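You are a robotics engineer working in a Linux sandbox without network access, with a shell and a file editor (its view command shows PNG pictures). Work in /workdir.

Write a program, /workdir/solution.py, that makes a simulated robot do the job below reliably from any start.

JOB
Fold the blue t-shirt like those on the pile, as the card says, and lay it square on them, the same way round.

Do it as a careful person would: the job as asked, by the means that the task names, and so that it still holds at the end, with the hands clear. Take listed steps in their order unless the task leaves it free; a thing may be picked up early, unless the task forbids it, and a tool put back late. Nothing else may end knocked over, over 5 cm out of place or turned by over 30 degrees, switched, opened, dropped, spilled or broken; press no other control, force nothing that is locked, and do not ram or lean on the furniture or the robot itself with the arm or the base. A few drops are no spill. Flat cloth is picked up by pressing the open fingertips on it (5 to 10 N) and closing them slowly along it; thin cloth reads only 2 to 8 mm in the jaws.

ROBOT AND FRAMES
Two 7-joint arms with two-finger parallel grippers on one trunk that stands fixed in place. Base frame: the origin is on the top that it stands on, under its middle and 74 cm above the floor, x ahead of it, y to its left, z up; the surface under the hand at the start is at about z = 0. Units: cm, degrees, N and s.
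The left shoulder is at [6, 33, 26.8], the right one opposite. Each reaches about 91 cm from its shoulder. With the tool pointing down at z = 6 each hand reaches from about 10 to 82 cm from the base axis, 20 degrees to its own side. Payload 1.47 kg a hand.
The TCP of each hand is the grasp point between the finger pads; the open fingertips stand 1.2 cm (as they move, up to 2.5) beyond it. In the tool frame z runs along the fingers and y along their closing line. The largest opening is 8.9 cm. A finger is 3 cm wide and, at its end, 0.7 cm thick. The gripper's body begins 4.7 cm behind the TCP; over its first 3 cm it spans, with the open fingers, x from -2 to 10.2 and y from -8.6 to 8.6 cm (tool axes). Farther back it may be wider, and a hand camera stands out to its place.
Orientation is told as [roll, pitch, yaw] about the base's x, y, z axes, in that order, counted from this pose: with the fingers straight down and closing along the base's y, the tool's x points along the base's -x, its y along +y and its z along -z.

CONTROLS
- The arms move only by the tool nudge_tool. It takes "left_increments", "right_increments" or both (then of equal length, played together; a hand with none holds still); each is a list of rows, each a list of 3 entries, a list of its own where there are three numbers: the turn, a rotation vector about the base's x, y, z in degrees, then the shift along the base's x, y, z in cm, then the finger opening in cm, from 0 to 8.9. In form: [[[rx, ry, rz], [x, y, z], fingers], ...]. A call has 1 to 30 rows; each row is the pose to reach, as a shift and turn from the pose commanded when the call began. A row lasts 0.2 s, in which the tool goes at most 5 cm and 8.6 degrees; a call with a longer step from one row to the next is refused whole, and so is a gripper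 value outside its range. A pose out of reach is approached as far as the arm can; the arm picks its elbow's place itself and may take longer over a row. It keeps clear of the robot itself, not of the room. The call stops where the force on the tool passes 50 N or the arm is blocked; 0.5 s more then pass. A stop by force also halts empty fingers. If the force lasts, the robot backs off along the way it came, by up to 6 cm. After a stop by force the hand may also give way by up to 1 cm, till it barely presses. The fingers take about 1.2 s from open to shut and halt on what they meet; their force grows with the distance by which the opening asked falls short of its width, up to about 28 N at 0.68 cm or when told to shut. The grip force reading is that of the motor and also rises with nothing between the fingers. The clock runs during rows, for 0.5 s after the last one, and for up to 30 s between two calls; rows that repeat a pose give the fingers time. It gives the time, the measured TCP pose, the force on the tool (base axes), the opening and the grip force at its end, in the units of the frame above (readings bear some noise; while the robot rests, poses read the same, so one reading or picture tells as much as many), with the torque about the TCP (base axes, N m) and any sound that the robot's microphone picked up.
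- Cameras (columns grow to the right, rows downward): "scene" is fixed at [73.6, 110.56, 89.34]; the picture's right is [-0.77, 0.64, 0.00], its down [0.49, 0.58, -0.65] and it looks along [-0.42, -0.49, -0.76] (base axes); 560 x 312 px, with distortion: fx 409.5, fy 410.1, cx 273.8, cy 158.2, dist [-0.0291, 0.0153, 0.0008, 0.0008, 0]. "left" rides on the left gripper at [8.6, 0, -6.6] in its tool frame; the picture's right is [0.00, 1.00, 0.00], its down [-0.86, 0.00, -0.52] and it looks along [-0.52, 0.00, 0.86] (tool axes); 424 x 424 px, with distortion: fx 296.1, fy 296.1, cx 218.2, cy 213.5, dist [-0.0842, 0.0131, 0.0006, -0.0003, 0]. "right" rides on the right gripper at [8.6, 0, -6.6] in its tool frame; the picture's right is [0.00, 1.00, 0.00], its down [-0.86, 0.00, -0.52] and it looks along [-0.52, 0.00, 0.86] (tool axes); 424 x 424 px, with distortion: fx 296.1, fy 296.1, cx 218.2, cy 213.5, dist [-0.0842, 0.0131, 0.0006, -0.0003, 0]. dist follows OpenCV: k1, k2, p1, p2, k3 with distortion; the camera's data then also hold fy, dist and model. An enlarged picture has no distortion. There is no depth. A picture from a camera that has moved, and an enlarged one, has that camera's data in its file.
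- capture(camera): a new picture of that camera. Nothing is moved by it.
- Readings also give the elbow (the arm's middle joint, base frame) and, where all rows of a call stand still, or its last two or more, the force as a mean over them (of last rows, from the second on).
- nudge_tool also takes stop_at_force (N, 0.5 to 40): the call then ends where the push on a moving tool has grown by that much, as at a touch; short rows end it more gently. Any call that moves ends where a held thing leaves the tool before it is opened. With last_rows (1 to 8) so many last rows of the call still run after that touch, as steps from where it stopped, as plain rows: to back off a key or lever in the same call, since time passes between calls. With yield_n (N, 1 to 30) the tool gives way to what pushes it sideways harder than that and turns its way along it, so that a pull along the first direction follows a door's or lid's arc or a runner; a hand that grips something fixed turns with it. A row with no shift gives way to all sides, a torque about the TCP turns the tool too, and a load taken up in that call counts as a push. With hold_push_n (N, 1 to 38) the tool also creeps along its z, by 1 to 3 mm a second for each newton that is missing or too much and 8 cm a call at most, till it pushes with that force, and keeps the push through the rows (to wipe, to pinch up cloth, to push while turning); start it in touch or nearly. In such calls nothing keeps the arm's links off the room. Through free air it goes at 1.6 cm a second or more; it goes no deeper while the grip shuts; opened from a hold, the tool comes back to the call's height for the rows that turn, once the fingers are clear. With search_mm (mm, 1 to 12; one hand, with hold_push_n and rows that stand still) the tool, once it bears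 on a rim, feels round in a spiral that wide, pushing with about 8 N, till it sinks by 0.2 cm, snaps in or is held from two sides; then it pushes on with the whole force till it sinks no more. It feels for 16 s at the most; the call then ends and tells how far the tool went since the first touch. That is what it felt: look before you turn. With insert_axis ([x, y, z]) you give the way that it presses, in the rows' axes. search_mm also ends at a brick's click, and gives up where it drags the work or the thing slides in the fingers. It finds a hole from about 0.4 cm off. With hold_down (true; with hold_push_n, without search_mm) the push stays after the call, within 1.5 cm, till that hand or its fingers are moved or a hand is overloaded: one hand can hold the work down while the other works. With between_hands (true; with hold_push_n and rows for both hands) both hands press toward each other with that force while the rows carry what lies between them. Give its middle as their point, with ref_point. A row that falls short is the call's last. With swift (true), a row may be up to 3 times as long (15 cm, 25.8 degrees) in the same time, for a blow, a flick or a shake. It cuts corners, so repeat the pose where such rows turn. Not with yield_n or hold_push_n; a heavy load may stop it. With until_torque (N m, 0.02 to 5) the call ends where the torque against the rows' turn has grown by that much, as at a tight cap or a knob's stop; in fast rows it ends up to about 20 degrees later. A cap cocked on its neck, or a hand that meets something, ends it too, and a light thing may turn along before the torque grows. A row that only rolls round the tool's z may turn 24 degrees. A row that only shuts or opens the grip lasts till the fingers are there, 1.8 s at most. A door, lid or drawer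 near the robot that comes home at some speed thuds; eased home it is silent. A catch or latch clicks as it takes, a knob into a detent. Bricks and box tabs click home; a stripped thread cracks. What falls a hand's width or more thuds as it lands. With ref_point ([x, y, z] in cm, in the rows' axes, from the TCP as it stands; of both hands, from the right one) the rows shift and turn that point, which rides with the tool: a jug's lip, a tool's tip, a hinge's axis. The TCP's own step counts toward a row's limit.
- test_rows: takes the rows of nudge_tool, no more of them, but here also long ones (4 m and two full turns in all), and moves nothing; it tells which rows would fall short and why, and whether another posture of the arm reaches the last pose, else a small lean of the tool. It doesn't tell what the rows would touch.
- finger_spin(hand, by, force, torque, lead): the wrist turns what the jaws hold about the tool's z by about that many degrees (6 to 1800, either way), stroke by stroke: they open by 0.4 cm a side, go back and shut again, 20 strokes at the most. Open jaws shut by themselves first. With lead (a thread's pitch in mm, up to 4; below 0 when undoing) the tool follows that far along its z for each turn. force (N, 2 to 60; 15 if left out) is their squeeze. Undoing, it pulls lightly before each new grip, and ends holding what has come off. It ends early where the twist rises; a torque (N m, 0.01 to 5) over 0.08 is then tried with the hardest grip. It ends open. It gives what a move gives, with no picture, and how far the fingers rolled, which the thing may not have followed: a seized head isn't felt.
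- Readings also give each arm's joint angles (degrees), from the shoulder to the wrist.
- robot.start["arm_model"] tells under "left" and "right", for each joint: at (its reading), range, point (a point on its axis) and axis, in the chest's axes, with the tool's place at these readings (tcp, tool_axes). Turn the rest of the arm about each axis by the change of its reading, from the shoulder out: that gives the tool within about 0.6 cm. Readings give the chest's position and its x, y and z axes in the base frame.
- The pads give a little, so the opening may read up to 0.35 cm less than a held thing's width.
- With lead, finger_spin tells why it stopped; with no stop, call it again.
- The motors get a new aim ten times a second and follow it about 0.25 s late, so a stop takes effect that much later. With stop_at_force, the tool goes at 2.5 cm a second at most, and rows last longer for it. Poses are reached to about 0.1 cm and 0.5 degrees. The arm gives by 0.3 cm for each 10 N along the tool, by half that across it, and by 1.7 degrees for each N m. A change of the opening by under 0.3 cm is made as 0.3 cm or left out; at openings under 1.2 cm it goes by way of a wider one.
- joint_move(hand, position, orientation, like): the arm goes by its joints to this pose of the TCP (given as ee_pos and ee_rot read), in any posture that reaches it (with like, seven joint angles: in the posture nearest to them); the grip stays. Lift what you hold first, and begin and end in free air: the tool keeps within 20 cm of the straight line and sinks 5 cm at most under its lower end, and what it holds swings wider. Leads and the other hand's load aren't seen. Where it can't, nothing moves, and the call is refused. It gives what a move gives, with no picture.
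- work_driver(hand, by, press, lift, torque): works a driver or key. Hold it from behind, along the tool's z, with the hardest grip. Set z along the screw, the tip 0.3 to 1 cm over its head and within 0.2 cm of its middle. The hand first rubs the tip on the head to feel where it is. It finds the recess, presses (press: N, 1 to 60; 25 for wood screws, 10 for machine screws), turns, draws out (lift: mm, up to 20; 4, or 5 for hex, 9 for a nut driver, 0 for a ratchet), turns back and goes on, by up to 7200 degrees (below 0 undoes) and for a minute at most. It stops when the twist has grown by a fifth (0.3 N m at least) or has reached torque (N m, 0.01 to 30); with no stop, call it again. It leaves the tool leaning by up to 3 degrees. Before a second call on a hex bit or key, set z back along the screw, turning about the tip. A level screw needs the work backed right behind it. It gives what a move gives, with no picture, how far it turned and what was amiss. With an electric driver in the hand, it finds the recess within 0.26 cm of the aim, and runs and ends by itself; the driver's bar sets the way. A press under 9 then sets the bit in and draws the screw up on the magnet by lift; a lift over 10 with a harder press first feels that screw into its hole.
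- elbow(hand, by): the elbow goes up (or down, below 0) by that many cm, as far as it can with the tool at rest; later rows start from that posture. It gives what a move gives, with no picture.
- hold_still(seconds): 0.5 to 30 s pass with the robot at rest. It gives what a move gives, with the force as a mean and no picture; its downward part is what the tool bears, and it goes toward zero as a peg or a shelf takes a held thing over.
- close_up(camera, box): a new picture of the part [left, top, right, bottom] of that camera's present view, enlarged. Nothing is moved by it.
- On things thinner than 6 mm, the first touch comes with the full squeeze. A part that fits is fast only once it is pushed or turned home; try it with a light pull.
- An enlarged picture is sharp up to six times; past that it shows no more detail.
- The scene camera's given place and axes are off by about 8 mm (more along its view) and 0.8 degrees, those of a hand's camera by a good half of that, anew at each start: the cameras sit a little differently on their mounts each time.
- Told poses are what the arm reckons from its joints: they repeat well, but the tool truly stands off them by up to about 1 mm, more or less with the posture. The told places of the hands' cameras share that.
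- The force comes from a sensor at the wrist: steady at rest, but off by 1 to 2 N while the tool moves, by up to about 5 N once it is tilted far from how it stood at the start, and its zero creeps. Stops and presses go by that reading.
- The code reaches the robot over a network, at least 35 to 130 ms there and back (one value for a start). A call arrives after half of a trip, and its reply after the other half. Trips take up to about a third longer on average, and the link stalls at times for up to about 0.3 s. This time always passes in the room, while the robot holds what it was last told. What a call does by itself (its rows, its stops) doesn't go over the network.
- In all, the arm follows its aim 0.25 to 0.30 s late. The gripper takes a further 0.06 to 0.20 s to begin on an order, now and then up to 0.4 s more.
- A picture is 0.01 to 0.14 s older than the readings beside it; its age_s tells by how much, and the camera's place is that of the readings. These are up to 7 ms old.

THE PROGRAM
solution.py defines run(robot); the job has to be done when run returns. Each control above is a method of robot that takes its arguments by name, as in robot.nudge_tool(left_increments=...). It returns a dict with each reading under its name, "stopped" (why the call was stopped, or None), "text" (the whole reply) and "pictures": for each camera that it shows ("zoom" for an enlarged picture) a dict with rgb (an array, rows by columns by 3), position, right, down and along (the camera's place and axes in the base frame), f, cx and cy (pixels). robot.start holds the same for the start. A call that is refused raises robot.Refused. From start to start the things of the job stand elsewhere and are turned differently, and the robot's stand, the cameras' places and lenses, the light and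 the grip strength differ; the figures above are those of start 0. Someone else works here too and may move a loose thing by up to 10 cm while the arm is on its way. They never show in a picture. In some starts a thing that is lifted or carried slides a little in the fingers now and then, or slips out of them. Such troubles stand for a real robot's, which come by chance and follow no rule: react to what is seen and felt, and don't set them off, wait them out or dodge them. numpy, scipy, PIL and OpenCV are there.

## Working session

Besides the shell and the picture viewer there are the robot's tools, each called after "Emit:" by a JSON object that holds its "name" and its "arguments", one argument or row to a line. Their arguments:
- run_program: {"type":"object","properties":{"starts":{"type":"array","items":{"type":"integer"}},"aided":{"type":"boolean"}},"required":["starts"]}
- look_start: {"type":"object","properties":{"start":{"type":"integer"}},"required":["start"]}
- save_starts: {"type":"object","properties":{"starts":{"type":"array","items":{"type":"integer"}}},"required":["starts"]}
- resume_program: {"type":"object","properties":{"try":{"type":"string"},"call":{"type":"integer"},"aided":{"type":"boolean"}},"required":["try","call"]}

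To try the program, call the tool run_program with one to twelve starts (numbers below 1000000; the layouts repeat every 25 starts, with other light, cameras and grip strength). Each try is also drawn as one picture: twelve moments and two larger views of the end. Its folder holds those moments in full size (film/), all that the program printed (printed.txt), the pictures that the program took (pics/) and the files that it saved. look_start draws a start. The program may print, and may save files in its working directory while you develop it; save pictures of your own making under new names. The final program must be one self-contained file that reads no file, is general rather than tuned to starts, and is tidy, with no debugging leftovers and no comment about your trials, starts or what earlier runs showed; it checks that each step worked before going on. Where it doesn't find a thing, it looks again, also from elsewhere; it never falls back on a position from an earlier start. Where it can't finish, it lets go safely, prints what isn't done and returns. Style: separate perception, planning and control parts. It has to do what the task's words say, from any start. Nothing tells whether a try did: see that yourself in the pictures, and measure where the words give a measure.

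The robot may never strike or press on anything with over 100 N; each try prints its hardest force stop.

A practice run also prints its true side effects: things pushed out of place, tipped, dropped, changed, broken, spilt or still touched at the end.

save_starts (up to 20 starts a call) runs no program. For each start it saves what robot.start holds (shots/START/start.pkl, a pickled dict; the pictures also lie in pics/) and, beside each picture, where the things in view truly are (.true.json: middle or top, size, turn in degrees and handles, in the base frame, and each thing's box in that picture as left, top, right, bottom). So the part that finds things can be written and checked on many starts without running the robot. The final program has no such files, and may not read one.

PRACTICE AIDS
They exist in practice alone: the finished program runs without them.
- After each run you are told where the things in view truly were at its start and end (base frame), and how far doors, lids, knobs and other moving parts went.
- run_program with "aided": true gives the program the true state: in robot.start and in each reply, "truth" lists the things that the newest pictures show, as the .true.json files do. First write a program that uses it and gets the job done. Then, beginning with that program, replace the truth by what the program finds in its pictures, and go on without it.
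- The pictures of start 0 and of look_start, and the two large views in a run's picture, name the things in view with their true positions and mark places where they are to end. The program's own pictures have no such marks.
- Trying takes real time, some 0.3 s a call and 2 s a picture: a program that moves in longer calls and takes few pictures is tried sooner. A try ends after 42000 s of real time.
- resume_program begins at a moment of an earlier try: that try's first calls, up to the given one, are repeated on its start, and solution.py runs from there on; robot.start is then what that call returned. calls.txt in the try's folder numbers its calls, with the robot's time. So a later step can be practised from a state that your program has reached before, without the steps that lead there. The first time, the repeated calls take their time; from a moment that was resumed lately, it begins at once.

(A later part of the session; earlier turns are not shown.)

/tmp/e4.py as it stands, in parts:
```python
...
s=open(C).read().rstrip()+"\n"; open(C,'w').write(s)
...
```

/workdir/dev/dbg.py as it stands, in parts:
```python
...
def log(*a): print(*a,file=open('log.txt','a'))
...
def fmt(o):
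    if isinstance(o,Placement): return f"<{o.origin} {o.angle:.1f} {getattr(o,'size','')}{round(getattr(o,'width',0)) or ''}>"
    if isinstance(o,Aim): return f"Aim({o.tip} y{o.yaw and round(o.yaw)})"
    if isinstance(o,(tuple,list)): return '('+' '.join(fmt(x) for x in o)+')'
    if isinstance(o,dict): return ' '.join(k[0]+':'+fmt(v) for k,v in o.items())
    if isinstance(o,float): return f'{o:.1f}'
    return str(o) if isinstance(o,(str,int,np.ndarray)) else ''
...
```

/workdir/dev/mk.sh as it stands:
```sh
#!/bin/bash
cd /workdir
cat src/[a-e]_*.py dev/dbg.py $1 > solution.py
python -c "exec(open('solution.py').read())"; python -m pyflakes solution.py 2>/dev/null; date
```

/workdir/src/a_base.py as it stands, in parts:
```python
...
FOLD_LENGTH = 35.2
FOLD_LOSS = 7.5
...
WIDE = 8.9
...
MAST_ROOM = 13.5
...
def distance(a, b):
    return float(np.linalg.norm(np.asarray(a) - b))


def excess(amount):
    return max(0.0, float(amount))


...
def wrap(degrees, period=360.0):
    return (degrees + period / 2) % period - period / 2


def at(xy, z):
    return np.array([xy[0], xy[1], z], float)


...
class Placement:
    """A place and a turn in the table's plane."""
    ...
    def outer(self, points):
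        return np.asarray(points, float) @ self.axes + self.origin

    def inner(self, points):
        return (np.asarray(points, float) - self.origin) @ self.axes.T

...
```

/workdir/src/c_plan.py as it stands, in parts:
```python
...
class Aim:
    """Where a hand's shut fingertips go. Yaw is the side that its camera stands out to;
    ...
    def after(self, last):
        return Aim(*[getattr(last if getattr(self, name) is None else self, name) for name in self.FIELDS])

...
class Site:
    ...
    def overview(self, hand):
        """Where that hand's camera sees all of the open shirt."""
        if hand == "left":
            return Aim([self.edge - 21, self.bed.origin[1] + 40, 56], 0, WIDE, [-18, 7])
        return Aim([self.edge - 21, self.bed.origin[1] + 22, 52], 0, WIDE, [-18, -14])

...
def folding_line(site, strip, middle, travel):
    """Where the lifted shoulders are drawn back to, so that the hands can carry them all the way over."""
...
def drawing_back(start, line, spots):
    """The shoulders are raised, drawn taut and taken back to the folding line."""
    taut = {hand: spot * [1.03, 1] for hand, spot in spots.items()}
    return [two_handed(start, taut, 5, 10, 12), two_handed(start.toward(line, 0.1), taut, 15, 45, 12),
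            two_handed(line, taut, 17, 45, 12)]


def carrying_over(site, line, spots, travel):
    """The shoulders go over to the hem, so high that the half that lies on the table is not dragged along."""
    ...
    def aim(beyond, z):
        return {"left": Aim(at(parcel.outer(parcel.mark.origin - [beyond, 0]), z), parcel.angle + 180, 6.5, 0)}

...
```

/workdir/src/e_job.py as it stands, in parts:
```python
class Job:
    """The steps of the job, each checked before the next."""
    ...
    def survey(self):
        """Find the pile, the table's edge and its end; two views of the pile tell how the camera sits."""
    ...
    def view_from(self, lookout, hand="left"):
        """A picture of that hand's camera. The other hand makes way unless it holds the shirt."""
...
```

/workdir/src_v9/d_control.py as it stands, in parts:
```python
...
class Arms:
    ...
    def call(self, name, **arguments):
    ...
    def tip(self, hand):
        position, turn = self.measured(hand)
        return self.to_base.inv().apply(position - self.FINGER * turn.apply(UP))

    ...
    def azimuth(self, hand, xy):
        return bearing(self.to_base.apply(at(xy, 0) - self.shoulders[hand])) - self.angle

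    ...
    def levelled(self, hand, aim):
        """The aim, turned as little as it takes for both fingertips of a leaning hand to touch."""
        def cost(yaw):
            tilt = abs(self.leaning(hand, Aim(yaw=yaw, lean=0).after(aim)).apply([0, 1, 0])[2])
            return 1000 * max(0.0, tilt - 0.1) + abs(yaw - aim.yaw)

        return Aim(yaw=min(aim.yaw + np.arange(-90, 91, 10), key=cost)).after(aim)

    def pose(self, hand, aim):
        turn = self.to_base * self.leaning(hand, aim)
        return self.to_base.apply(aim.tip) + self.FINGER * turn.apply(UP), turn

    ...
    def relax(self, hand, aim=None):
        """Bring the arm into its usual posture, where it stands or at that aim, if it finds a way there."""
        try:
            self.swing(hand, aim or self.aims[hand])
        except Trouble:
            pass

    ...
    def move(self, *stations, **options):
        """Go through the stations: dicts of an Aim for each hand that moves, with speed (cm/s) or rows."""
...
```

```bash
cd /workdir; ls runs | tail -15; cat dev/lg.sh; cat dev/k2.py; cat dev/f3.py; cat dev/sum.py
```

```text
035_start70
035_start90
035_start98
036_start200
036_start201
036_start203
036_start205
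036_start206
036_start208
036_start210
036_start211
036_start213
036_start216
036_start218
036_start219
#!/bin/bash
sed -e 's/ q\[[^]]*\]//g' -e 's/stopped in row \([0-9]*\) (\([a-z]*\) hand): the force on the tool changed.*/TOUCH/' -e 's/  */ /g' -e 's/\[ /[/g' -e 's/ \]/]/g' -e 's/nudge real/n/' /workdir/runs/$1/log.txt | cut -c1-${2:-200}
def run(robot):
    j=Job(robot); log(time.ctime()); j.survey(); s=j.site; a=j.arms; log('site',s.edge,fmt(s.pile),fmt(s.bed),'stand',fmt(s.stand))
    def test(name,h,*sts):
        aim=a.aims[h]; rows=[]
        for st in sts:
            g=st.after(aim); rows+=a.leg({h:aim},{h:g},20,1); aim=g
        rows=rows[::-1][::int(np.ceil(len(rows)/30))][::-1]; o=a.measured(h)
        inc={h+'_increments':[[(r[h][1]*o[1].inv()).as_rotvec(degrees=True).tolist(),(r[h][0]-o[0]).tolist(),8.9] for r in rows]}
        log('TEST',name,robot.test_rows(**inc)['text'][:250].replace('\n',' '))
    try:
        strip=Placement(s.bed.origin+[1,0.8],0); strip.hem=strip.outer([0,59.5])
        start=Placement(strip.outer([0,4.5]),0); travel=2*(FOLD_LENGTH-4.5)-FOLD_LOSS
        line=folding_line(s,strip,start.origin,travel)
        for parcel in (Placement([strip.origin[0],line.outer([0,travel+6.5-18])[1]],-86),Placement(s.stand.origin,s.stand.angle-19)):
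            j.view_from(s.overview('left'))
            j.go({"left": s.rest("left")})
            a.relax("right", Aim(at(parcel.origin, 18), parcel.angle + 90, WIDE, 0))
            path=turning_path(s,parcel,s.stand); log(fmt(path))
            g=a.levelled('right',Aim(at(parcel.outer([3,-2]),12),parcel.angle+90,WIDE,0)); a.move({'right':g})
            test('low','right',*[Aim(at(p.outer([3,-2]),-0.7),g.yaw+p.angle-parcel.angle) for p in path])
            a.move(*[{'right':Aim(at(p.outer([3,-2]),11),g.yaw+p.angle-parcel.angle),'speed':11,'rows':3} for p in path])
            a.move({'right':Aim(at(a.tip('right'),16))})
            j.view_from(Site.lookout(s.stand.origin,48))
    except Exception: log(traceback.format_exc()[-900:])
    log('END',time.ctime())
ATTEMPTS=4; TIME_LIMIT=900; CAP=620
_run=run
_survey=Job.survey
class Cap(BaseException): pass
_c2=Arms.call
def _c3(s,name,**k):
    if s.state['clock']>CAP and name!='capture': raise Cap()
    return _c2(s,name,**k)
Arms.call=_c3
_di=Drape.__init__
def _dd(d,o,l,s): _di(d,o,l,s); log('  drape reach',round(d.reach),fmt(d.lowest),'hem',bool(d.hem),'L',bool(d.left_sleeve),'R',bool(d.right_sleeve))
Drape.__init__=_dd
_lay=Job.lay_out
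def _l(j,*a):
    if DEV.pop('slip',0):
        log('LETGO'); j.arms.move({'right':Aim(opening=2)}); raise Trouble('test')
    return _lay(j,*a)
Job.lay_out=_l
def _s(j):
    _survey(j); s=j.site; log('site',s.edge,fmt(s.pile),fmt(s.bed)); log('end',s.end,'park',fmt(s.parking),'clear',s.clearing,'stand',fmt(s.stand),'bias',j.arms.camera_bias)
    rng=np.random.default_rng(int(s.edge*1e4)); u=rng.random()
    if u<0.7:
        log('SHUFFLE')
        try:
            j.slide_pile(s.parking); o=j.look_at_heap(); p=o.rim[rng.integers(len(o.rim))]
            j.take_end(Corner(p,bearing(-o.inward(p)),120))
        except Trouble as e: log(e)
    else: DEV['slip']=1
Job.survey=_s
def run(robot):
    log(time.ctime())
    try: _run(robot)
    except Cap: log('CAP')
    except Exception: log(traceback.format_exc()[-900:])
    DEV['arms'].picture('scene'); log('END',time.ctime())
import glob,re,sys
for d in [x for g in sys.argv[1:] for x in sorted(glob.glob('/workdir/runs/'+g))]:
    out=[];t=0
    for l in open(d+'/log.txt'):
        m=re.search(r' t=(\S+)',l)
        if m: t=float(m.group(1))
        l=l.strip()
        if l.startswith('= spread'): out.append(l.split()[-1][:2])
        elif l.startswith('drape reach'): out.append('r'+l.split()[2]+''.join(k for k,p in(('H','hem True'),('L','L True'),('R','R True')) if p in l))
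        elif l.startswith('>> take_tail'): out.append('tail'+l[14].upper())
        elif l.startswith('>> lay_out'): out.append('LAY%s@%d'%('c' if '6.5)' in l else '',t))
        elif l.startswith('>> fold_across'): out.append('ACROSS@%d'%t)
        elif l.startswith('= bulge'): out.append('b'+l.split()[-1])
        elif l.startswith('= finish_parcel') or l.startswith('parcel <') and not any(o.startswith('[') for o in out[-3:]): out.append(re.findall(r'\[[^]]*\]',l)[1]) if l[0]=='p' else 0
        elif l.startswith('>> stack'): out.append('STACK')
        elif l.startswith('>> tidy'): out.append('TIDY@%d'%t)
        elif l.startswith('!! attempt'): out.append('!!'+l[20:70]+'@%d'%t)
        elif l in('SHUFFLE','CAP') or 'Traceback' in l or 'REFUSED' in l or 'Error' in l: out.append(l[:40])
    print(d[14:].replace('_start','/'),' '.join(out))
```

```bash
cd /workdir; ls -d runs/036*; python dev/sum.py '036*' 2>&1 | cut -c1-260 | head -120
```

```text
runs/036_start200
runs/036_start201
runs/036_start203
runs/036_start205
runs/036_start206
runs/036_start208
runs/036_start210
runs/036_start211
runs/036_start213
runs/036_start216
runs/036_start218
runs/036_start219
036/200 tailR 71 r24L 67 r22H 77 r26L 65 LAYc@212 62 LAY@252 ACROSS@310 [36.9 29.4] b0.5 STACK TIDY@422
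036/201 tailR 64 r28HR 72 r23L 62 LAYc@168 62 LAY@215 ACROSS@285 [35.9 29. ] b0.5 STACK TIDY@424
036/203 tailR 72 r24L 63 r22HL 73 r26L 63 LAYc@219 61 LAY@261 60 LAYc@298 61 LAY@336 ACROSS@408 [34.7 29.9] b1.9 !!the shirt is not folded neatly and to size')@445 tailR 67 r10 69 r32L 61 r24 tailR 63 r14 tailR 73 r22R 67 r22H 73 r25L 63 LAYc@790 61 LAY@831 AC
036/205 tailR 63 r31H 78 r24L 65 LAYc@176 60 LAY@213 ACROSS@279 [36.9 29. ] b0.5 STACK TIDY@425
036/206 tailR 56 r20 tailR 71 r23L 67 r21H 75 r24L 63 LAYc@282 64 LAY@322 64 LAYc@363 61 LAY@407 ACROSS@473 [35.4 30.6] b1.0 STACK !!the shirt does not lie square on the pile')@608 tailR !!the left hand does not get there')@718 tailR !!the left hand does not g
036/208 tailR 73 r22L 65 r20H 73 r22L 60 LAYc@211 63 LAY@253 ACROSS@328 [35.4 29.1] b1.2 STACK TIDY@468
036/210 tailR 61 r29HR 79 r24L 64 LAYc@174 !!the shirt slipped out while it was spread')@214 tailL 62 r25L !!the fingers get no hold of the cloth')@288 tailL 70 r15 tailR 67 r24R 68 r20HR 77 r23L 64 LAYc@493 60 LAY@532 ACROSS@601 [36.6 28.6] b1.9 !!the shirt i
036/211 tailR 71 r25L 69 r21H 73 r24L 63 LAYc@201 61 LAY@241 ACROSS@309 [35.8 27.5] b0.4 STACK TIDY@435
036/213 tailR 60 r26HL 67 r24L 61 LAYc@182 63 LAYc@224 61 LAY@263 ACROSS@324 [36.4 29.3] b0.5 STACK TIDY@443
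036/216 tailR 69 r28HR 75 r24L 63 LAYc@176 62 LAY@216 ACROSS@287 #115 REFUSED joint_move was refused: it  !!the left hand has no room to look')@311 !!the left hand has no room to look')@324 tailR 35 r8 46 r35 tailR 74 r20R 70 r20HL 75 r22L 62 LAYc@635 64 LAYc@
036/218 tailR 68 r27HR 76 r26L 62 LAYc@163 62 LAY@204 ACROSS@274 [37.1 28.1] b0.8 STACK TIDY@414
036/219 tailR 67 r26H 76 r23L 63 LAYc@177 62 LAY@216 ACROSS@286 [35.3 30.7] b1.2 STACK TIDY@400
```

```bash
cd /workdir; grep -n "" runs/036_start216/log.txt | sed -n '/>> fold_outer_side/,/>> put_down/p' | head -70 | cut -c1-330
```

```text
142:>> fold_outer_side (<[15.5  7.1] -0.0 >)
143:>> pinch (l:Aim([37.4 72.3  0. ] y90) r:Aim([38.  19.1  0. ] y90))
144:#82 nudge real 3 t=236.4 | l [37.5 72.2  2.3] F[-0.1  0.1 -0.2] o3.46 q[2, 61, 8, 54, -7, 60, 54] | r [37.9 19.   2.3] F[-0.2 -0.1  0. ] o3.46 q[14, 6, 14, 144, -2, 29, -12] 
145:#83 nudge real 19 t=238.3 | l [37.4 72.3  0.4] F[-0.1  0.4  1.1] o3.46 q[2, 62, 7, 54, -7, 58, 55] stopped in row 6 (left hand): the force on the tool changed by as much as was asked; the commanded pose now li
146:#84 nudge real 31 t=240.3 | r [38.  19.2  0.2] F[-0.   0.3  2. ] o3.46 q[15, 9, 13, 144, -5, 26, -11] stopped in row 7 (right hand): the force on the tool changed by as much as was asked; the commanded pose now l
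147:#85 nudge real 123 t=246.2 | l [37.3 72.3  0.4] F[-0.1 -0.1  2.2] o0.23 q[2, 62, 7, 55, -7, 58, 55] | r [38.  19.1  0.2] F[-0.1  0.6  4.4] o0.36 q[15, 9, 13, 145, -5, 25, -11] 
148:#86 nudge real 71 t=250.1 | l [24.7 72.3  2. ] F[-0.1  0.2 -0.6] o0.23 q[-6, 42, 7, 87, -6, 50, 47] | r [26.9 19.1  2. ] F[-0.1 -0.1  0.2] o0.36 q[22, 4, 22, 147, -3, 28, 3] 
149:#87 nudge real 33 t=252.2 | r [24.8 19.1 14.2] F[-0.1  0.1 -0.1] o2.44 q[24, -13, 23, 140, 6, 52, -1] 
150:#88 nudge real 65 t=256.4 | r [20.8 28.6 52.1] F[-0.1 -0.3 -0.1] o8.88 q[21, 8, 53, 61, -30, 107, 108] 
151:#89 joint real 28 t=258.5 | r [20.8 28.5 52. ] F[-0.1  0.1 -0.2] o8.88 q[70, 4, -5, 62, -22, 104, 103] 
152:#90 pic right
153:>> fold_outer_sleeve (<[15.5  7.1] -0.0 > )
154:  = find_collar (<[15.6  6.9] -0.2 > 0.4)
155:  = find_sleeve_tip (24.1 15.8)
156:>> pinch (r:Aim([38.2 22.7  0. ] y90))
157:#91 nudge real 82 t=264.0 | r [38.2 22.7  2.2] F[-0.1  0.3  0.1] o3.46 q[60, 13, -28, 136, 11, 32, -22] 
158:#92 nudge real 36 t=266.1 | r [38.1 22.8  0.2] F[-0.1  0.3  2.5] o3.46 q[61, 16, -28, 136, 17, 29, -26] stopped in row 7 (right hand): the force on the tool changed by as much as was asked; the commanded pose now l
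159:#93 nudge real 116 t=272.0 | r [38.1 22.7  0.2] F[-0.6 -0.4  4.9] o0.4 q[61, 16, -29, 136, 16, 29, -26] 
160:#94 nudge real 70 t=275.9 | r [11.6 22.7  2.8] F[-0.1 -0.2  0.2] o0.36 q[84, 13, -18, 133, 7, 33, 16] 
161:#95 nudge real 36 t=278.0 | r [ 7.1 22.7 15. ] F[-0.1 -0.2 -0.3] o2.48 q[86, 2, -15, 122, 1, 54, 25] 
162:#96 nudge real 17 t=279.1 | l [21.9 72.2  2.2] F[-0.   0.1 -0.4] o0.23 q[-8, 38, 7, 93, -5, 48, 46] 
163:#97 nudge real 22 t=281.0 | l [19.4 72.3 14.2] F[-0.2  0.2 -0.7] o2.44 q[-10, 26, 7, 92, -3, 61, 43] 
164:#98 nudge real 2 t=284.9 | l [20.8 46.5 56. ] F[-0.1 -0.  -0.4] o8.88 q[-8, 0, 17, 59, 16, 108, -29] | r [ 58.7 -17.1  35. ] F[-0.4  0.1 -0.1] o8.88 q[50, -65, -41, 116, -41, 114, 9] 
165:#99 joint real 1 t=287.0 | r [ 58.6 -17.   35. ] F[-0.1 -0.   0.3] o8.88 q[-12, -34, -19, 121, -10, 91, -29] 
166:#100 pic left
167:  = find_collar (<[16.3  7.6] -0.8 > 0.3)
168:  = fold_outer_side <[16.3  7.6] -0.3 >
169:  frame <[16.3  7.6] -0.3 > miss 0.3 len 66.75 corner 
170:  inner [13.8 13.8 13.5 13.5 13.2 13.5 13.5 13.5 13.6 14. ]
171:  outer [13.2 13.  12.8 13.  13.  13.2 13.6 13.8 14.  13.8]
172:  width [27.  26.8 26.2 26.5 26.2 26.8 27.1 27.2 27.6 27.8]
173:>> fold_across (<[16.3  7.6] -0.3 >)
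174:#101 pic scene
175:>> pinch (l:Aim([ 4.5 11.8  0. ] y0) r:Aim([28.  11.3  0. ] y0) l:0.2 r:0.2)
176:#102 nudge real 8 t=291.5 | l [ 4.5 11.8  2.2] F[-0.2  0.2 -0.3] o3.76 q[7, -56, 82, 160, 70, 60, -15] | r [28.  11.2  2.2] F[-0.3 -0.1  0.2] o3.8 q[-19, -21, 70, 160, 38, 33, 62] 
177:#103 nudge real 33 t=293.8 | l [ 4.6 11.8  0.4] F[-0.4  0.1  1.8] o3.76 q[3, -71, 88, 158, 81, 73, -20] stopped in row 6 (left hand): the force on the tool changed by as much as was asked; the commanded pose now li
178:#104 nudge real 38 t=295.7 | r [28.1 11.4  0.4] F[-0.6 -0.6  2.3] o3.83 q[-26, -15, 77, 161, 35, 26, 64] stopped in row 6 (right hand): the force on the tool changed by as much as was asked; the commanded pose now l
179:#105 nudge real 42 t=297.6 | l [ 4.7 11.7  0.4] F[0.1 0.9 5.4] o0.26 q[3, -73, 88, 158, 82, 75, -20] | r [28.  11.4  0.4] F[-0.5 -0.2  6.8] o0.23 q[-26, -15, 78, 160, 35, 26, 64] 
180:#106 nudge real 22 t=298.4 | r [28.  11.3  0.6] F[-0.4 -0.3  0.4] o3.83 q[-24, -16, 77, 161, 36, 27, 64] 
181:#107 nudge real 26 t=299.6 | r [27.2 11.8  2.2] F[-0.1 -0.   0.2] o3.83 q[-19, -20, 71, 159, 37, 33, 63] 
182:#108 nudge real 40 t=301.4 | r [27.2 11.9  0.5] F[-0.3 -0.3  2.6] o3.83 q[-27, -14, 79, 160, 33, 26, 67] stopped in row 6 (right hand): the force on the tool changed by as much as was asked; the commanded pose now l
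183:#109 nudge real 78 t=304.1 | r [27.1 12.   0.4] F[-0.1  0.6  6.8] o0.36 q[-27, -14, 80, 160, 33, 25, 67] 
184:  = folding_line <[19.8 -0.1] 2.7 >
185:#110 nudge real 28 t=305.0 | l [ 4.7 11.7  0.6] F[-0.2 -0.1  0.5] o0.26 q[3, -73, 87, 158, 81, 75, -20] | r [27.4 11.7  2.5] F[-0.6  0.4 -0.2] o0.36 q[-26, -18, 76, 155, 30, 39, 68]  left hand out of reach, approached as far as the arm can: row 1 (row 1: the arm would meet the robot's body; short by 2.0 cm and 5.0 degrees)
186:#111 pic scene
187:  = sideways_shift 0.6
188:#112 nudge real 23 t=306.0 | l [ 4.7 11.8  0.6] F[-0.2  0.1  0.7] o0.26 q[3, -73, 87, 158, 81, 75, -20] | r [27.3 11.9  2.9] F[-0.1  0.3 -0.2] o0.36 q[-41, -14, 89, 148, 20, 46, 74]  left hand out of reach, approached as far as the arm can: row 1 (row 1: the arm would meet the robot's body; short by 0.7 cm and 8.0 degrees)
189:#113 nudge real 33 t=307.5 | l [ 4.7 11.7  0.5] F[-0.2 -0.2  0.6] o2.48 q[2, -73, 87, 158, 81, 75, -20] | r [27.3 12.   2.9] F[-0.1 -0.1 -0.2] o2.48 q[-54, -15, 101, 144, 19, 51, 74]  left hand out of reach, approached as far as the arm can: row 1 (row 1: the arm would meet the robot's body; short by 0.3 cm and 8.0 degrees)
190:>> finish_parcel ()
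191:#114 nudge real 27 t=308.9 | l [ 4.7 11.7  0.6] F[ 0.  -0.1  0.4] o2.87 q[2, -73, 87, 158, 81, 75, -20] | r [28.  11.3  3.6] F[-0.1  0.1 -0.1] o2.87 q[-53, -15, 99, 143, 16, 54, 73]  left hand out of reach, approached as far as the arm can: row 1 (row 1: the arm would meet the robot's body; short by 1.5 cm and 7.0 degrees)
192:#115 REFUSED joint_move was refused: it found no way there; nothing moved
193:#116 joint real 37 t=311.1 | r [28.  11.2  3.6] F[-0.1 -0.1 -0.1] o2.87 q[-17, -26, 68, 159, 41, 38, 14] 
194:!! finish_parcel Trouble('the left hand has no room to look')
195:!! attempt Trouble('the left hand has no room to look')
196:>> attempt ()
197:>> pick_up ()
198:>> put_down ()
421:>> fold_outer_side (<[15.6  7.4] 0.6 >)
422:>> pinch (l:Aim([37.1 74.   0. ] y91) r:Aim([38.  19.6  0. ] y91))
423:#252 nudge real 3 t=738.1 | l [37.3 73.9  2.3] F[-0.2 -0.2  0.1] o3.53 q[12, 61, -12, 55, 12, 57, 45] | r [38.  19.6  2.2] F[ 0.1 -0.1  0.4] o3.46 q[15, 7, 13, 143, -3, 29, -13] 
424:#253 nudge real 11 t=740.1 | l [37.2 74.   0.5] F[-0.3  0.1  1. ] o3.53 q[11, 64, -12, 53, 12, 57, 46] stopped in row 7 (left hand): the force on the tool changed by as much as was asked; the commanded pose now li
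425:#254 nudge real 18 t=742.1 | r [38.  19.7  0.2] F[0.4 0.3 3. ] o3.46 q[15, 10, 13, 143, -5, 26, -11] stopped in row 6 (right hand): the force on the tool changed by as much as was asked; the commanded pose now l
426:#255 nudge real 64 t=748.0 | l [37.2 74.   0.4] F[-0.5 -0.5  2. ] o0.49 q[11, 64, -12, 53, 12, 57, 46] | r [38.  19.7  0.2] F[-0.4 -0.6  5.2] o0.36 q[15, 10, 13, 143, -5, 26, -11] 
427:#256 nudge real 40 t=751.9 | l [23.5 73.8  2.1] F[-0.3 -0.4  0.2] o0.43 q[8, 43, -13, 86, 12, 51, 36] | r [26.2 19.5  2. ] F[0.3 0.  0.3] o0.36 q[24, 5, 22, 146, -4, 28, 4] 
428:#257 nudge real 18 t=753.8 | r [24.2 19.5 14.2] F[-0.   0.1  0.3] o2.44 q[26, -12, 23, 139, 6, 51, 0] 
429:#258 nudge real 40 t=758.1 | r [20.8 28.5 52.1] F[ 0.2  0.1 -0.2] o8.84 q[22, 7, 50, 62, -29, 106, 107] 
430:#259 joint real 20 t=760.0 | r [20.8 28.5 52. ] F[-0.1  0.1  0.1] o8.84 q[68, 4, -2, 62, -22, 104, 103] 
431:#260 pic right
432:>> fold_outer_sleeve (<[15.6  7.4] 0.6 > )
433:  = find_collar (<[15.4  7.4] -1.2 > 0.5)
```

```bash
cd /workdir; for r in 201 203 208 218; do echo == $r; grep -n "" runs/036_start$r/log.txt | awk '/>> fold_outer_sleeve/{f=1} f{print} /= folding_line/{if(f)exit}' | grep -v "inner\|outer \[\|width\|frame" | tail -14 | sed -e 's/F\[[^]]*\]//g' -e 's/stopped in row.*//' | cut -c1-230; done
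```

```text
== 201
162:#96 nudge real 23 t=278.8 | l [22.4 72.7 14.2]  o2.52 q[-6, 30, 5, 85, -2, 64, 44] 
163:#97 nudge real 2 t=282.8 | l [21.2 46.6 56. ]  o8.88 q[-7, 1, 17, 58, 16, 108, -28] | r [ 58.4 -18.   34.9]  o8.88 q[47, -64, -41, 117, -41, 113, 7] 
164:#98 joint real 2 t=285.5 | r [ 58.5 -18.   35.1]  o8.88 q[-12, -34, -20, 121, -11, 91, -29] 
165:#99 pic left
166:  = find_collar (<[16.8  7.1] 0.0 > 0.3)
167:  = fold_outer_side <[16.8  7.1] 0.5 >
172:>> fold_across (<[16.8  7.1] 0.5 >)
173:#100 pic scene
174:>> pinch (l:Aim([ 4.7 11.7  0. ] y0) r:Aim([28.9 11.1  0. ] y0) l:0.2 r:0.2)
175:#101 nudge real 8 t=289.9 | l [ 4.6 11.7  2.2]  o3.79 q[12, -39, 77, 161, 58, 46, -6] | r [28.9 11.1  2.2]  o3.84 q[-17, -19, 67, 160, 36, 32, 61] 
176:#102 nudge real 31 t=292.1 | l [ 4.7 11.7  0.4]  o3.79 q[13, -21, 75, 163, 45, 29, 2] 
177:#103 nudge real 31 t=293.9 | r [28.9 11.2  0.3]  o3.84 q[-25, -12, 74, 161, 31, 24, 64] 
178:#104 nudge real 163 t=299.7 | l [ 4.9 11.7  0.4]  o0.32 q[12, -21, 76, 163, 45, 29, 2] | r [28.9 11.4  0.4]  o0.68 q[-26, -13, 75, 161, 29, 25, 66] 
179:  = folding_line <[20.  -0.5] 3.1 >
== 203
233:#141 nudge real 26 t=401.5 | l [22.1 69.1 14.2]  o2.43 q[12, 25, -15, 93, 7, 61, 39] 
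234:#142 nudge real 3 t=406.0 | l [20.7 46.5 56. ]  o8.85 q[15, 0, -6, 59, 17, 109, -29] | r [ 58.5 -17.9  35. ]  o8.88 q[45, -63, -41, 117, -40, 112, 6] 
235:#143 joint real 2 t=408.7 | r [ 58.6 -18.   35. ]  o8.88 q[-12, -34, -20, 121, -11, 91, -29] 
236:#144 pic left
237:  = find_collar (<[16.6  7.6] 0.0 > 0.9)
238:  = fold_outer_side <[16.6  7.6] 0.6 >
243:>> fold_across (<[16.6  7.6] 0.6 >)
244:#145 pic scene
245:>> pinch (l:Aim([ 4.3 11.9  0. ] y1) r:Aim([28.2 13.1  0. ] y1) l:0.2 r:0.2)
246:#146 nudge real 6 t=412.7 | l [ 4.2 11.9  2.2]  o3.81 q[28, -22, 58, 164, 36, 32, 9] | r [28.1 13.2  2.2]  o3.81 q[-23, -15, 72, 157, 30, 30, 67] 
247:#147 nudge real 30 t=414.5 | l [ 4.4 11.9  0.4]  o3.81 q[24, -15, 63, 165, 33, 25, 11] 
248:#148 nudge real 35 t=416.3 | r [28.2 13.2  0.3]  o3.84 q[-34, -8, 83, 158, 21, 23, 73] 
249:#149 nudge real 140 t=422.1 | l [ 4.5 11.8  0.4]  o0.33 q[24, -15, 63, 165, 33, 25, 11] | r [28.2 13.4  0.4]  o0.45 q[-37, -8, 85, 158, 19, 24, 74] 
250:  = folding_line <[19.4  0.6] 3.1 >
== 208
181:#108 nudge real 25 t=322.2 | l [17.7 73.2 14.2]  o2.48 q[2, 25, -10, 93, 4, 61, 36] 
182:#109 nudge real 3 t=326.2 | l [21.  46.5 55.9]  o8.88 q[8, 0, 1, 59, 16, 108, -28] | r [ 58.6 -19.1  35. ]  o8.88 q[47, -66, -41, 116, -41, 115, 6] 
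183:#110 joint real 1 t=328.3 | r [ 58.5 -19.   34.9]  o8.88 q[-16, -34, -19, 121, -10, 91, -32] 
184:#111 pic left
185:  = find_collar (<[17.3  7.9] 0.5 > 0.4)
186:  = fold_outer_side <[17.3  7.9] 0.2 >
191:>> fold_across (<[17.3  7.9] 0.2 >)
192:#112 pic scene
193:>> pinch (l:Aim([ 5.2 12.   0. ] y0) r:Aim([29.  11.6  0. ] y0) l:0.2 r:0.2)
194:#113 nudge real 10 t=333.3 | l [ 5.3 12.   2.3]  o3.76 q[18, -25, 67, 162, 43, 35, 2] | r [29.1 11.6  2.2]  o3.76 q[-23, -22, 73, 159, 40, 34, 58] 
195:#114 nudge real 24 t=335.2 | l [ 5.3 12.1  0.4]  o3.76 q[13, -19, 74, 163, 41, 28, 4] 
196:#115 nudge real 28 t=337.0 | r [28.9 11.8  0.4]  o3.76 q[-31, -16, 81, 160, 38, 27, 60] 
197:#116 nudge real 166 t=342.9 | l [ 5.4 12.   0.5]  o0.4 q[12, -19, 74, 163, 40, 28, 4] | r [28.9 11.9  0.4]  o0.27 q[-32, -16, 82, 159, 37, 27, 60] 
198:  = folding_line <[20.2 -1. ] 2.6 >
== 218
162:#96 nudge real 25 t=268.1 | l [22.8 71.6 14.2]  o2.52 q[-6, 29, 6, 87, -3, 63, 45] 
163:#97 nudge real 3 t=272.1 | l [21.4 46.  56. ]  o8.89 q[-7, 0, 17, 59, 16, 108, -28] | r [ 58.5 -18.1  35. ]  o8.89 q[44, -62, -41, 117, -39, 111, 4] 
164:#98 joint real 1 t=274.0 | r [ 58.5 -18.   34.9]  o8.89 q[-12, -34, -20, 121, -11, 91, -29] 
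165:#99 pic left
166:  = find_collar (<[17.2  6.9] -1.0 > 0.5)
167:  = fold_outer_side <[17.2  6.9] 0.5 >
172:>> fold_across (<[17.2  6.9] 0.5 >)
173:#100 pic scene
174:>> pinch (l:Aim([ 5.5 11.2  0. ] y1) r:Aim([29.  10.7  0. ] y1) l:0.2 r:0.2)
175:#101 nudge real 8 t=278.3 | l [ 5.5 11.2  2.2]  o3.77 q[5, -49, 82, 158, 66, 54, -11] | r [29.  10.7  2.3]  o3.77 q[-17, -20, 67, 161, 36, 32, 60] 
176:#102 nudge real 30 t=280.2 | l [ 5.7 11.2  0.4]  o3.77 q[1, -47, 88, 158, 69, 51, -13] 
177:#103 nudge real 35 t=282.0 | r [29.  10.8  0.5]  o3.77 q[-23, -14, 73, 161, 32, 26, 63] 
178:#104 nudge real 122 t=287.8 | l [ 5.8 11.2  0.4]  o0.31 q[2, -46, 88, 158, 69, 50, -13] | r [29.  10.8  0.5]  o0.65 q[-23, -14, 72, 161, 33, 25, 62] 
179:  = folding_line <[19.5 -1. ] 2.5 >
```

```bash
cd /workdir; rm -rf src_v10; cp -r src src_v10; cat > dev/k3.py <<'EOF'
def run(robot):
    j=Job(robot); log(time.ctime()); j.survey(); s=j.site; a=j.arms; log('site',s.edge,fmt(s.pile),fmt(s.bed),'stand',fmt(s.stand))
    def swing(hand,aim,q3):
        position, turn = a.pose(hand, aim)
        sense = np.sign(a.model[hand]["axis"][0][2]); azimuth = a.azimuth(hand, aim.tip)
        like = [sense * (azimuth + a.angle)-q3, 25, q3, 90, 0, 60, sense * wrap(azimuth - aim.yaw)]
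        a.call("joint_move", hand=hand, position=position.tolist(), orientation=turn.as_euler("xyz", degrees=True).tolist(), like=[float(q) for q in like]); a.aims[hand]=aim
    try:
        strip=Placement(s.bed.origin+[-1.5,0.8],0); strip.hem=strip.outer([0,59.5])
        shift=min(np.arange(0,2.6,0.25),key=lambda sh:excess(MAST_ROOM-distance(strip.outer([sh-11.9,4.2]),s.mast)))
        spot=strip.outer([shift-11.9,4.2])
        start=Placement(strip.outer([shift/2,4.2]),0); travel=2*(FOLD_LENGTH-4.2)-FOLD_LOSS
        line=folding_line(s,strip,start.origin,travel); log('spot',spot,'line',fmt(line))
        for name,way in (('none',None),('over',Aim(at(strip.outer([0,12]),30),0,WIDE,0)),('near',Aim(at(spot+[3,3],22),0,WIDE,0)),('mid',Aim(at(strip.outer([-4,22]),20),0,WIDE,0))):
            log('==',name)
            try:
                swing('left',Aim(at(s.bed.outer([3,65]),22),90,WIDE,0),14)
                j.view_from(s.overview('left'))
                if way: a.relax('left',way)
                g=a.levelled('left',Aim(at(spot,0),0,3.8,0))
                a.move({'left':Aim(at(spot,14)).after(g)},{'left':Aim(at(spot,2.2))})
                a.move({'left':Aim(at(spot,0.9)),'speed':1.0},stop_at_force=3)
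                path=drawing_back(start,line,{'left':start.inner(spot)})
                a.move(*path)
                a.move(*carrying_over(s,line,{'left':line.inner(a.tip('left')[:2])},travel)[:3])
                a.move({'left':Aim(at(a.tip('left'),35),lean=0)})
            except Trouble as e: log('TROUBLE',e)
    except Exception: log(traceback.format_exc()[-900:])
    log('END',time.ctime())
EOF
dev/mk.sh dev/k3.py
```

```text
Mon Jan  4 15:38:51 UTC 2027
```

Emit:
{"name": "run_program", "arguments": {
  "starts": [16,18,2,7,20,22,5,0],
  "aided": true
}}

```text
start 16: the program ran to its end; ended at 110 s after 44 calls; force stops 0; side effects: none; picture: runs/037_start16/film.png
truly, at the start (base frame, cm): blue t-shirt middle [36.7, 9.2, 4.3], its own corners (two of the hem, then the upper outer ends) [[39.8, 7.0, 0.3], [39.6, 1.6, 0.2], [28.1, 8.2, 0.1], [39.9, 22.3, 0.1]], the middle of its top edge [37.2, 9.5, 0.9], 13% lying open; folding card middle [46.5, 62.1, 10.7], turned 45.0 degrees; folded blue t-shirt middle [62.4, 32.7, 2.9], turned 47.0 degrees; folded blue t-shirt middle [61.5, 34.3, 0.9], turned 45.0 degrees
truly, at the end (base frame, cm): blue t-shirt middle [36.7, 9.2, 4.3], its own corners (two of the hem, then the upper outer ends) [[39.8, 7.0, 0.3], [39.6, 1.6, 0.2], [28.1, 8.2, 0.1], [39.9, 22.3, 0.1]], the middle of its top edge [37.2, 9.5, 0.9], 13% lying open

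start 18: the program ran to its end; ended at 114 s after 44 calls; force stops 0; side effects: none; picture: runs/037_start18/film.png
truly, at the start (base frame, cm): blue t-shirt middle [44.4, 13.6, 4.3], its own corners (two of the hem, then the upper outer ends) [[47.2, 11.1, 0.4], [46.6, 5.7, 0.2], [35.7, 13.3, 0.1], [48.7, 26.4, 0.1]], the middle of its top edge [44.9, 13.8, 0.9], 14% lying open; folding card middle [44.6, 62.7, 10.7], turned 48.0 degrees; folded blue t-shirt middle [69.4, 41.0, 2.9], turned 44.0 degrees
truly, at the end (base frame, cm): blue t-shirt middle [44.4, 13.6, 4.3], its own corners (two of the hem, then the upper outer ends) [[47.2, 11.1, 0.4], [46.6, 5.7, 0.2], [35.7, 13.3, 0.1], [48.7, 26.4, 0.1]], the middle of its top edge [44.9, 13.8, 0.9], 14% lying open; folding card middle [44.6, 62.7, 10.7], turned 48.0 degrees

start 2: the program ran to its end; ended at 105 s after 44 calls; force stops 0; side effects: none; picture: runs/037_start2/film.png
truly, at the start (base frame, cm): blue t-shirt middle [25.6, 6.5, 4.3], its own corners (two of the hem, then the upper outer ends) [[27.7, 3.4, 0.3], [25.6, -1.6, 0.2], [17.2, 8.7, 0.1], [33.3, 17.6, 0.1]], the middle of its top edge [26.2, 6.6, 0.9], 13% lying open; folding card middle [36.4, 54.6, 10.7], turned 48.0 degrees; folded blue t-shirt middle [61.4, 30.6, 2.9], turned 46.0 degrees; folded blue t-shirt middle [60.6, 32.4, 0.9], turned 44.0 degrees
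truly, at the end (base frame, cm): blue t-shirt middle [25.6, 6.5, 4.3], its own corners (two of the hem, then the upper outer ends) [[27.7, 3.4, 0.3], [25.6, -1.6, 0.2], [17.2, 8.7, 0.1], [33.3, 17.6, 0.1]], the middle of its top edge [26.2, 6.6, 0.9], 13% lying open; folding card middle [36.4, 54.6, 10.7], turned 48.0 degrees

start 7: the program ran to its end; ended at 104 s after 44 calls; force stops 0; side effects: none; picture: runs/037_start7/film.png
truly, at the start (base frame, cm): blue t-shirt middle [32.3, 11.5, 4.3], its own corners (two of the hem, then the upper outer ends) [[34.5, 8.4, 0.3], [32.7, 3.3, 0.2], [23.7, 13.0, 0.1], [39.1, 23.0, 0.1]], the middle of its top edge [32.8, 11.6, 0.9], 13% lying open; folded blue t-shirt middle [58.0, 31.1, 2.9], turned 40.0 degrees; folded blue t-shirt middle [57.9, 33.3, 0.9], turned 38.0 degrees; folding card middle [39.5, 62.0, 10.7], turned 54.0 degrees
truly, at the end (base frame, cm): blue t-shirt middle [32.3, 11.5, 4.3], its own corners (two of the hem, then the upper outer ends) [[34.5, 8.4, 0.3], [32.7, 3.3, 0.2], [23.7, 13.0, 0.1], [39.1, 23.0, 0.1]], the middle of its top edge [32.8, 11.6, 0.9], 13% lying open; folded blue t-shirt middle [58.0, 31.1, 2.9], turned 40.0 degrees

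start 20: the program ran to its end; ended at 106 s after 44 calls; force stops 0; side effects: none; picture: runs/037_start20/film.png
truly, at the start (base frame, cm): blue t-shirt middle [29.5, 4.2, 4.3], its own corners (two of the hem, then the upper outer ends) [[32.8, 2.2, 0.3], [33.0, -3.2, 0.2], [21.0, 2.5, 0.1], [31.7, 17.5, 0.1]], the middle of its top edge [30.0, 4.5, 0.9], 13% lying open; folded blue t-shirt middle [58.5, 32.7, 2.9], turned 43.0 degrees; folded blue t-shirt middle [58.0, 34.6, 0.9], turned 41.0 degrees; folding card middle [28.9, 55.5, 10.7], turned 45.0 degrees
truly, at the end (base frame, cm): blue t-shirt middle [29.5, 4.2, 4.3], its own corners (two of the hem, then the upper outer ends) [[32.8, 2.2, 0.3], [33.0, -3.2, 0.2], [21.0, 2.5, 0.1], [31.7, 17.5, 0.1]], the middle of its top edge [30.0, 4.5, 0.9], 13% lying open; folding card middle [28.9, 55.5, 10.7], turned 45.0 degrees; folded blue t-shirt middle [58.5, 32.7, 2.9], turned 43.0 degrees

start 22: the program ran to its end; ended at 106 s after 44 calls; force stops 0; side effects: none; picture: runs/037_start22/film.png
truly, at the start (base frame, cm): blue t-shirt middle [39.9, 8.0, 4.3], its own corners (two of the hem, then the upper outer ends) [[42.4, 5.1, 0.3], [40.9, -0.1, 0.2], [31.3, 9.0, 0.1], [46.0, 20.0, 0.1]], the middle of its top edge [40.5, 8.1, 0.9], 13% lying open; folded blue t-shirt middle [64.7, 37.1, 2.9], turned 54.0 degrees; folded blue t-shirt middle [63.3, 37.9, 0.9], turned 52.0 degrees; folding card middle [46.5, 65.5, 10.7], turned 45.0 degrees
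truly, at the end (base frame, cm): blue t-shirt middle [39.9, 8.0, 4.3], its own corners (two of the hem, then the upper outer ends) [[42.4, 5.1, 0.3], [40.9, -0.1, 0.2], [31.3, 9.0, 0.1], [46.0, 20.0, 0.1]], the middle of its top edge [40.5, 8.1, 0.9], 13% lying open; folding card middle [46.5, 65.5, 10.7], turned 45.0 degrees; folded blue t-shirt middle [64.7, 37.1, 2.9], turned 54.0 degrees

start 5: the program ran to its end; ended at 109 s after 44 calls; force stops 0; side effects: none; picture: runs/037_start5/film.png
truly, at the start (base frame, cm): blue t-shirt middle [22.1, 2.1, 4.3], its own corners (two of the hem, then the upper outer ends) [[25.5, 0.5, 0.3], [26.4, -4.8, 0.2], [13.8, -0.5, 0.1], [22.7, 15.6, 0.1]], the middle of its top edge [22.6, 2.5, 0.9], 13% lying open; folded blue t-shirt middle [53.7, 28.6, 2.9], turned 43.0 degrees; folded blue t-shirt middle [53.3, 30.6, 0.9], turned 40.0 degrees; folding card middle [31.1, 53.6, 10.7], turned 48.0 degrees
truly, at the end (base frame, cm): blue t-shirt middle [22.1, 2.1, 4.3], its own corners (two of the hem, then the upper outer ends) [[25.5, 0.5, 0.3], [26.4, -4.8, 0.2], [13.8, -0.5, 0.1], [22.7, 15.6, 0.1]], the middle of its top edge [22.6, 2.5, 0.9], 13% lying open; folded blue t-shirt middle [53.7, 28.6, 2.9], turned 43.0 degrees; folded blue t-shirt middle [53.3, 30.6, 0.9], turned 40.0 degrees; folding card middle [31.1, 53.6, 10.7], turned 48.0 degrees

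start 0: the program ran to its end; ended at 113 s after 44 calls; force stops 0; side effects: none; picture: runs/037_start0/film.png
truly, at the start (base frame, cm): blue t-shirt middle [33.4, 38.8, 4.3], its own corners (two of the hem, then the upper outer ends) [[37.2, 39.0, 0.3], [40.5, 34.8, 0.2], [27.5, 32.5, 0.1], [27.4, 50.9, 0.1]], the middle of its top edge [33.6, 39.3, 0.9], 13% lying open; folded blue t-shirt middle [39.8, 71.0, 2.9], turned 85.0 degrees; folded blue t-shirt middle [38.2, 72.4, 0.9], turned 83.0 degrees
truly, at the end (base frame, cm): blue t-shirt middle [33.4, 38.8, 4.3], its own corners (two of the hem, then the upper outer ends) [[37.2, 39.0, 0.3], [40.5, 34.8, 0.2], [27.5, 32.5, 0.1], [27.4, 50.9, 0.1]], the middle of its top edge [33.6, 39.3, 0.9], 13% lying open
```

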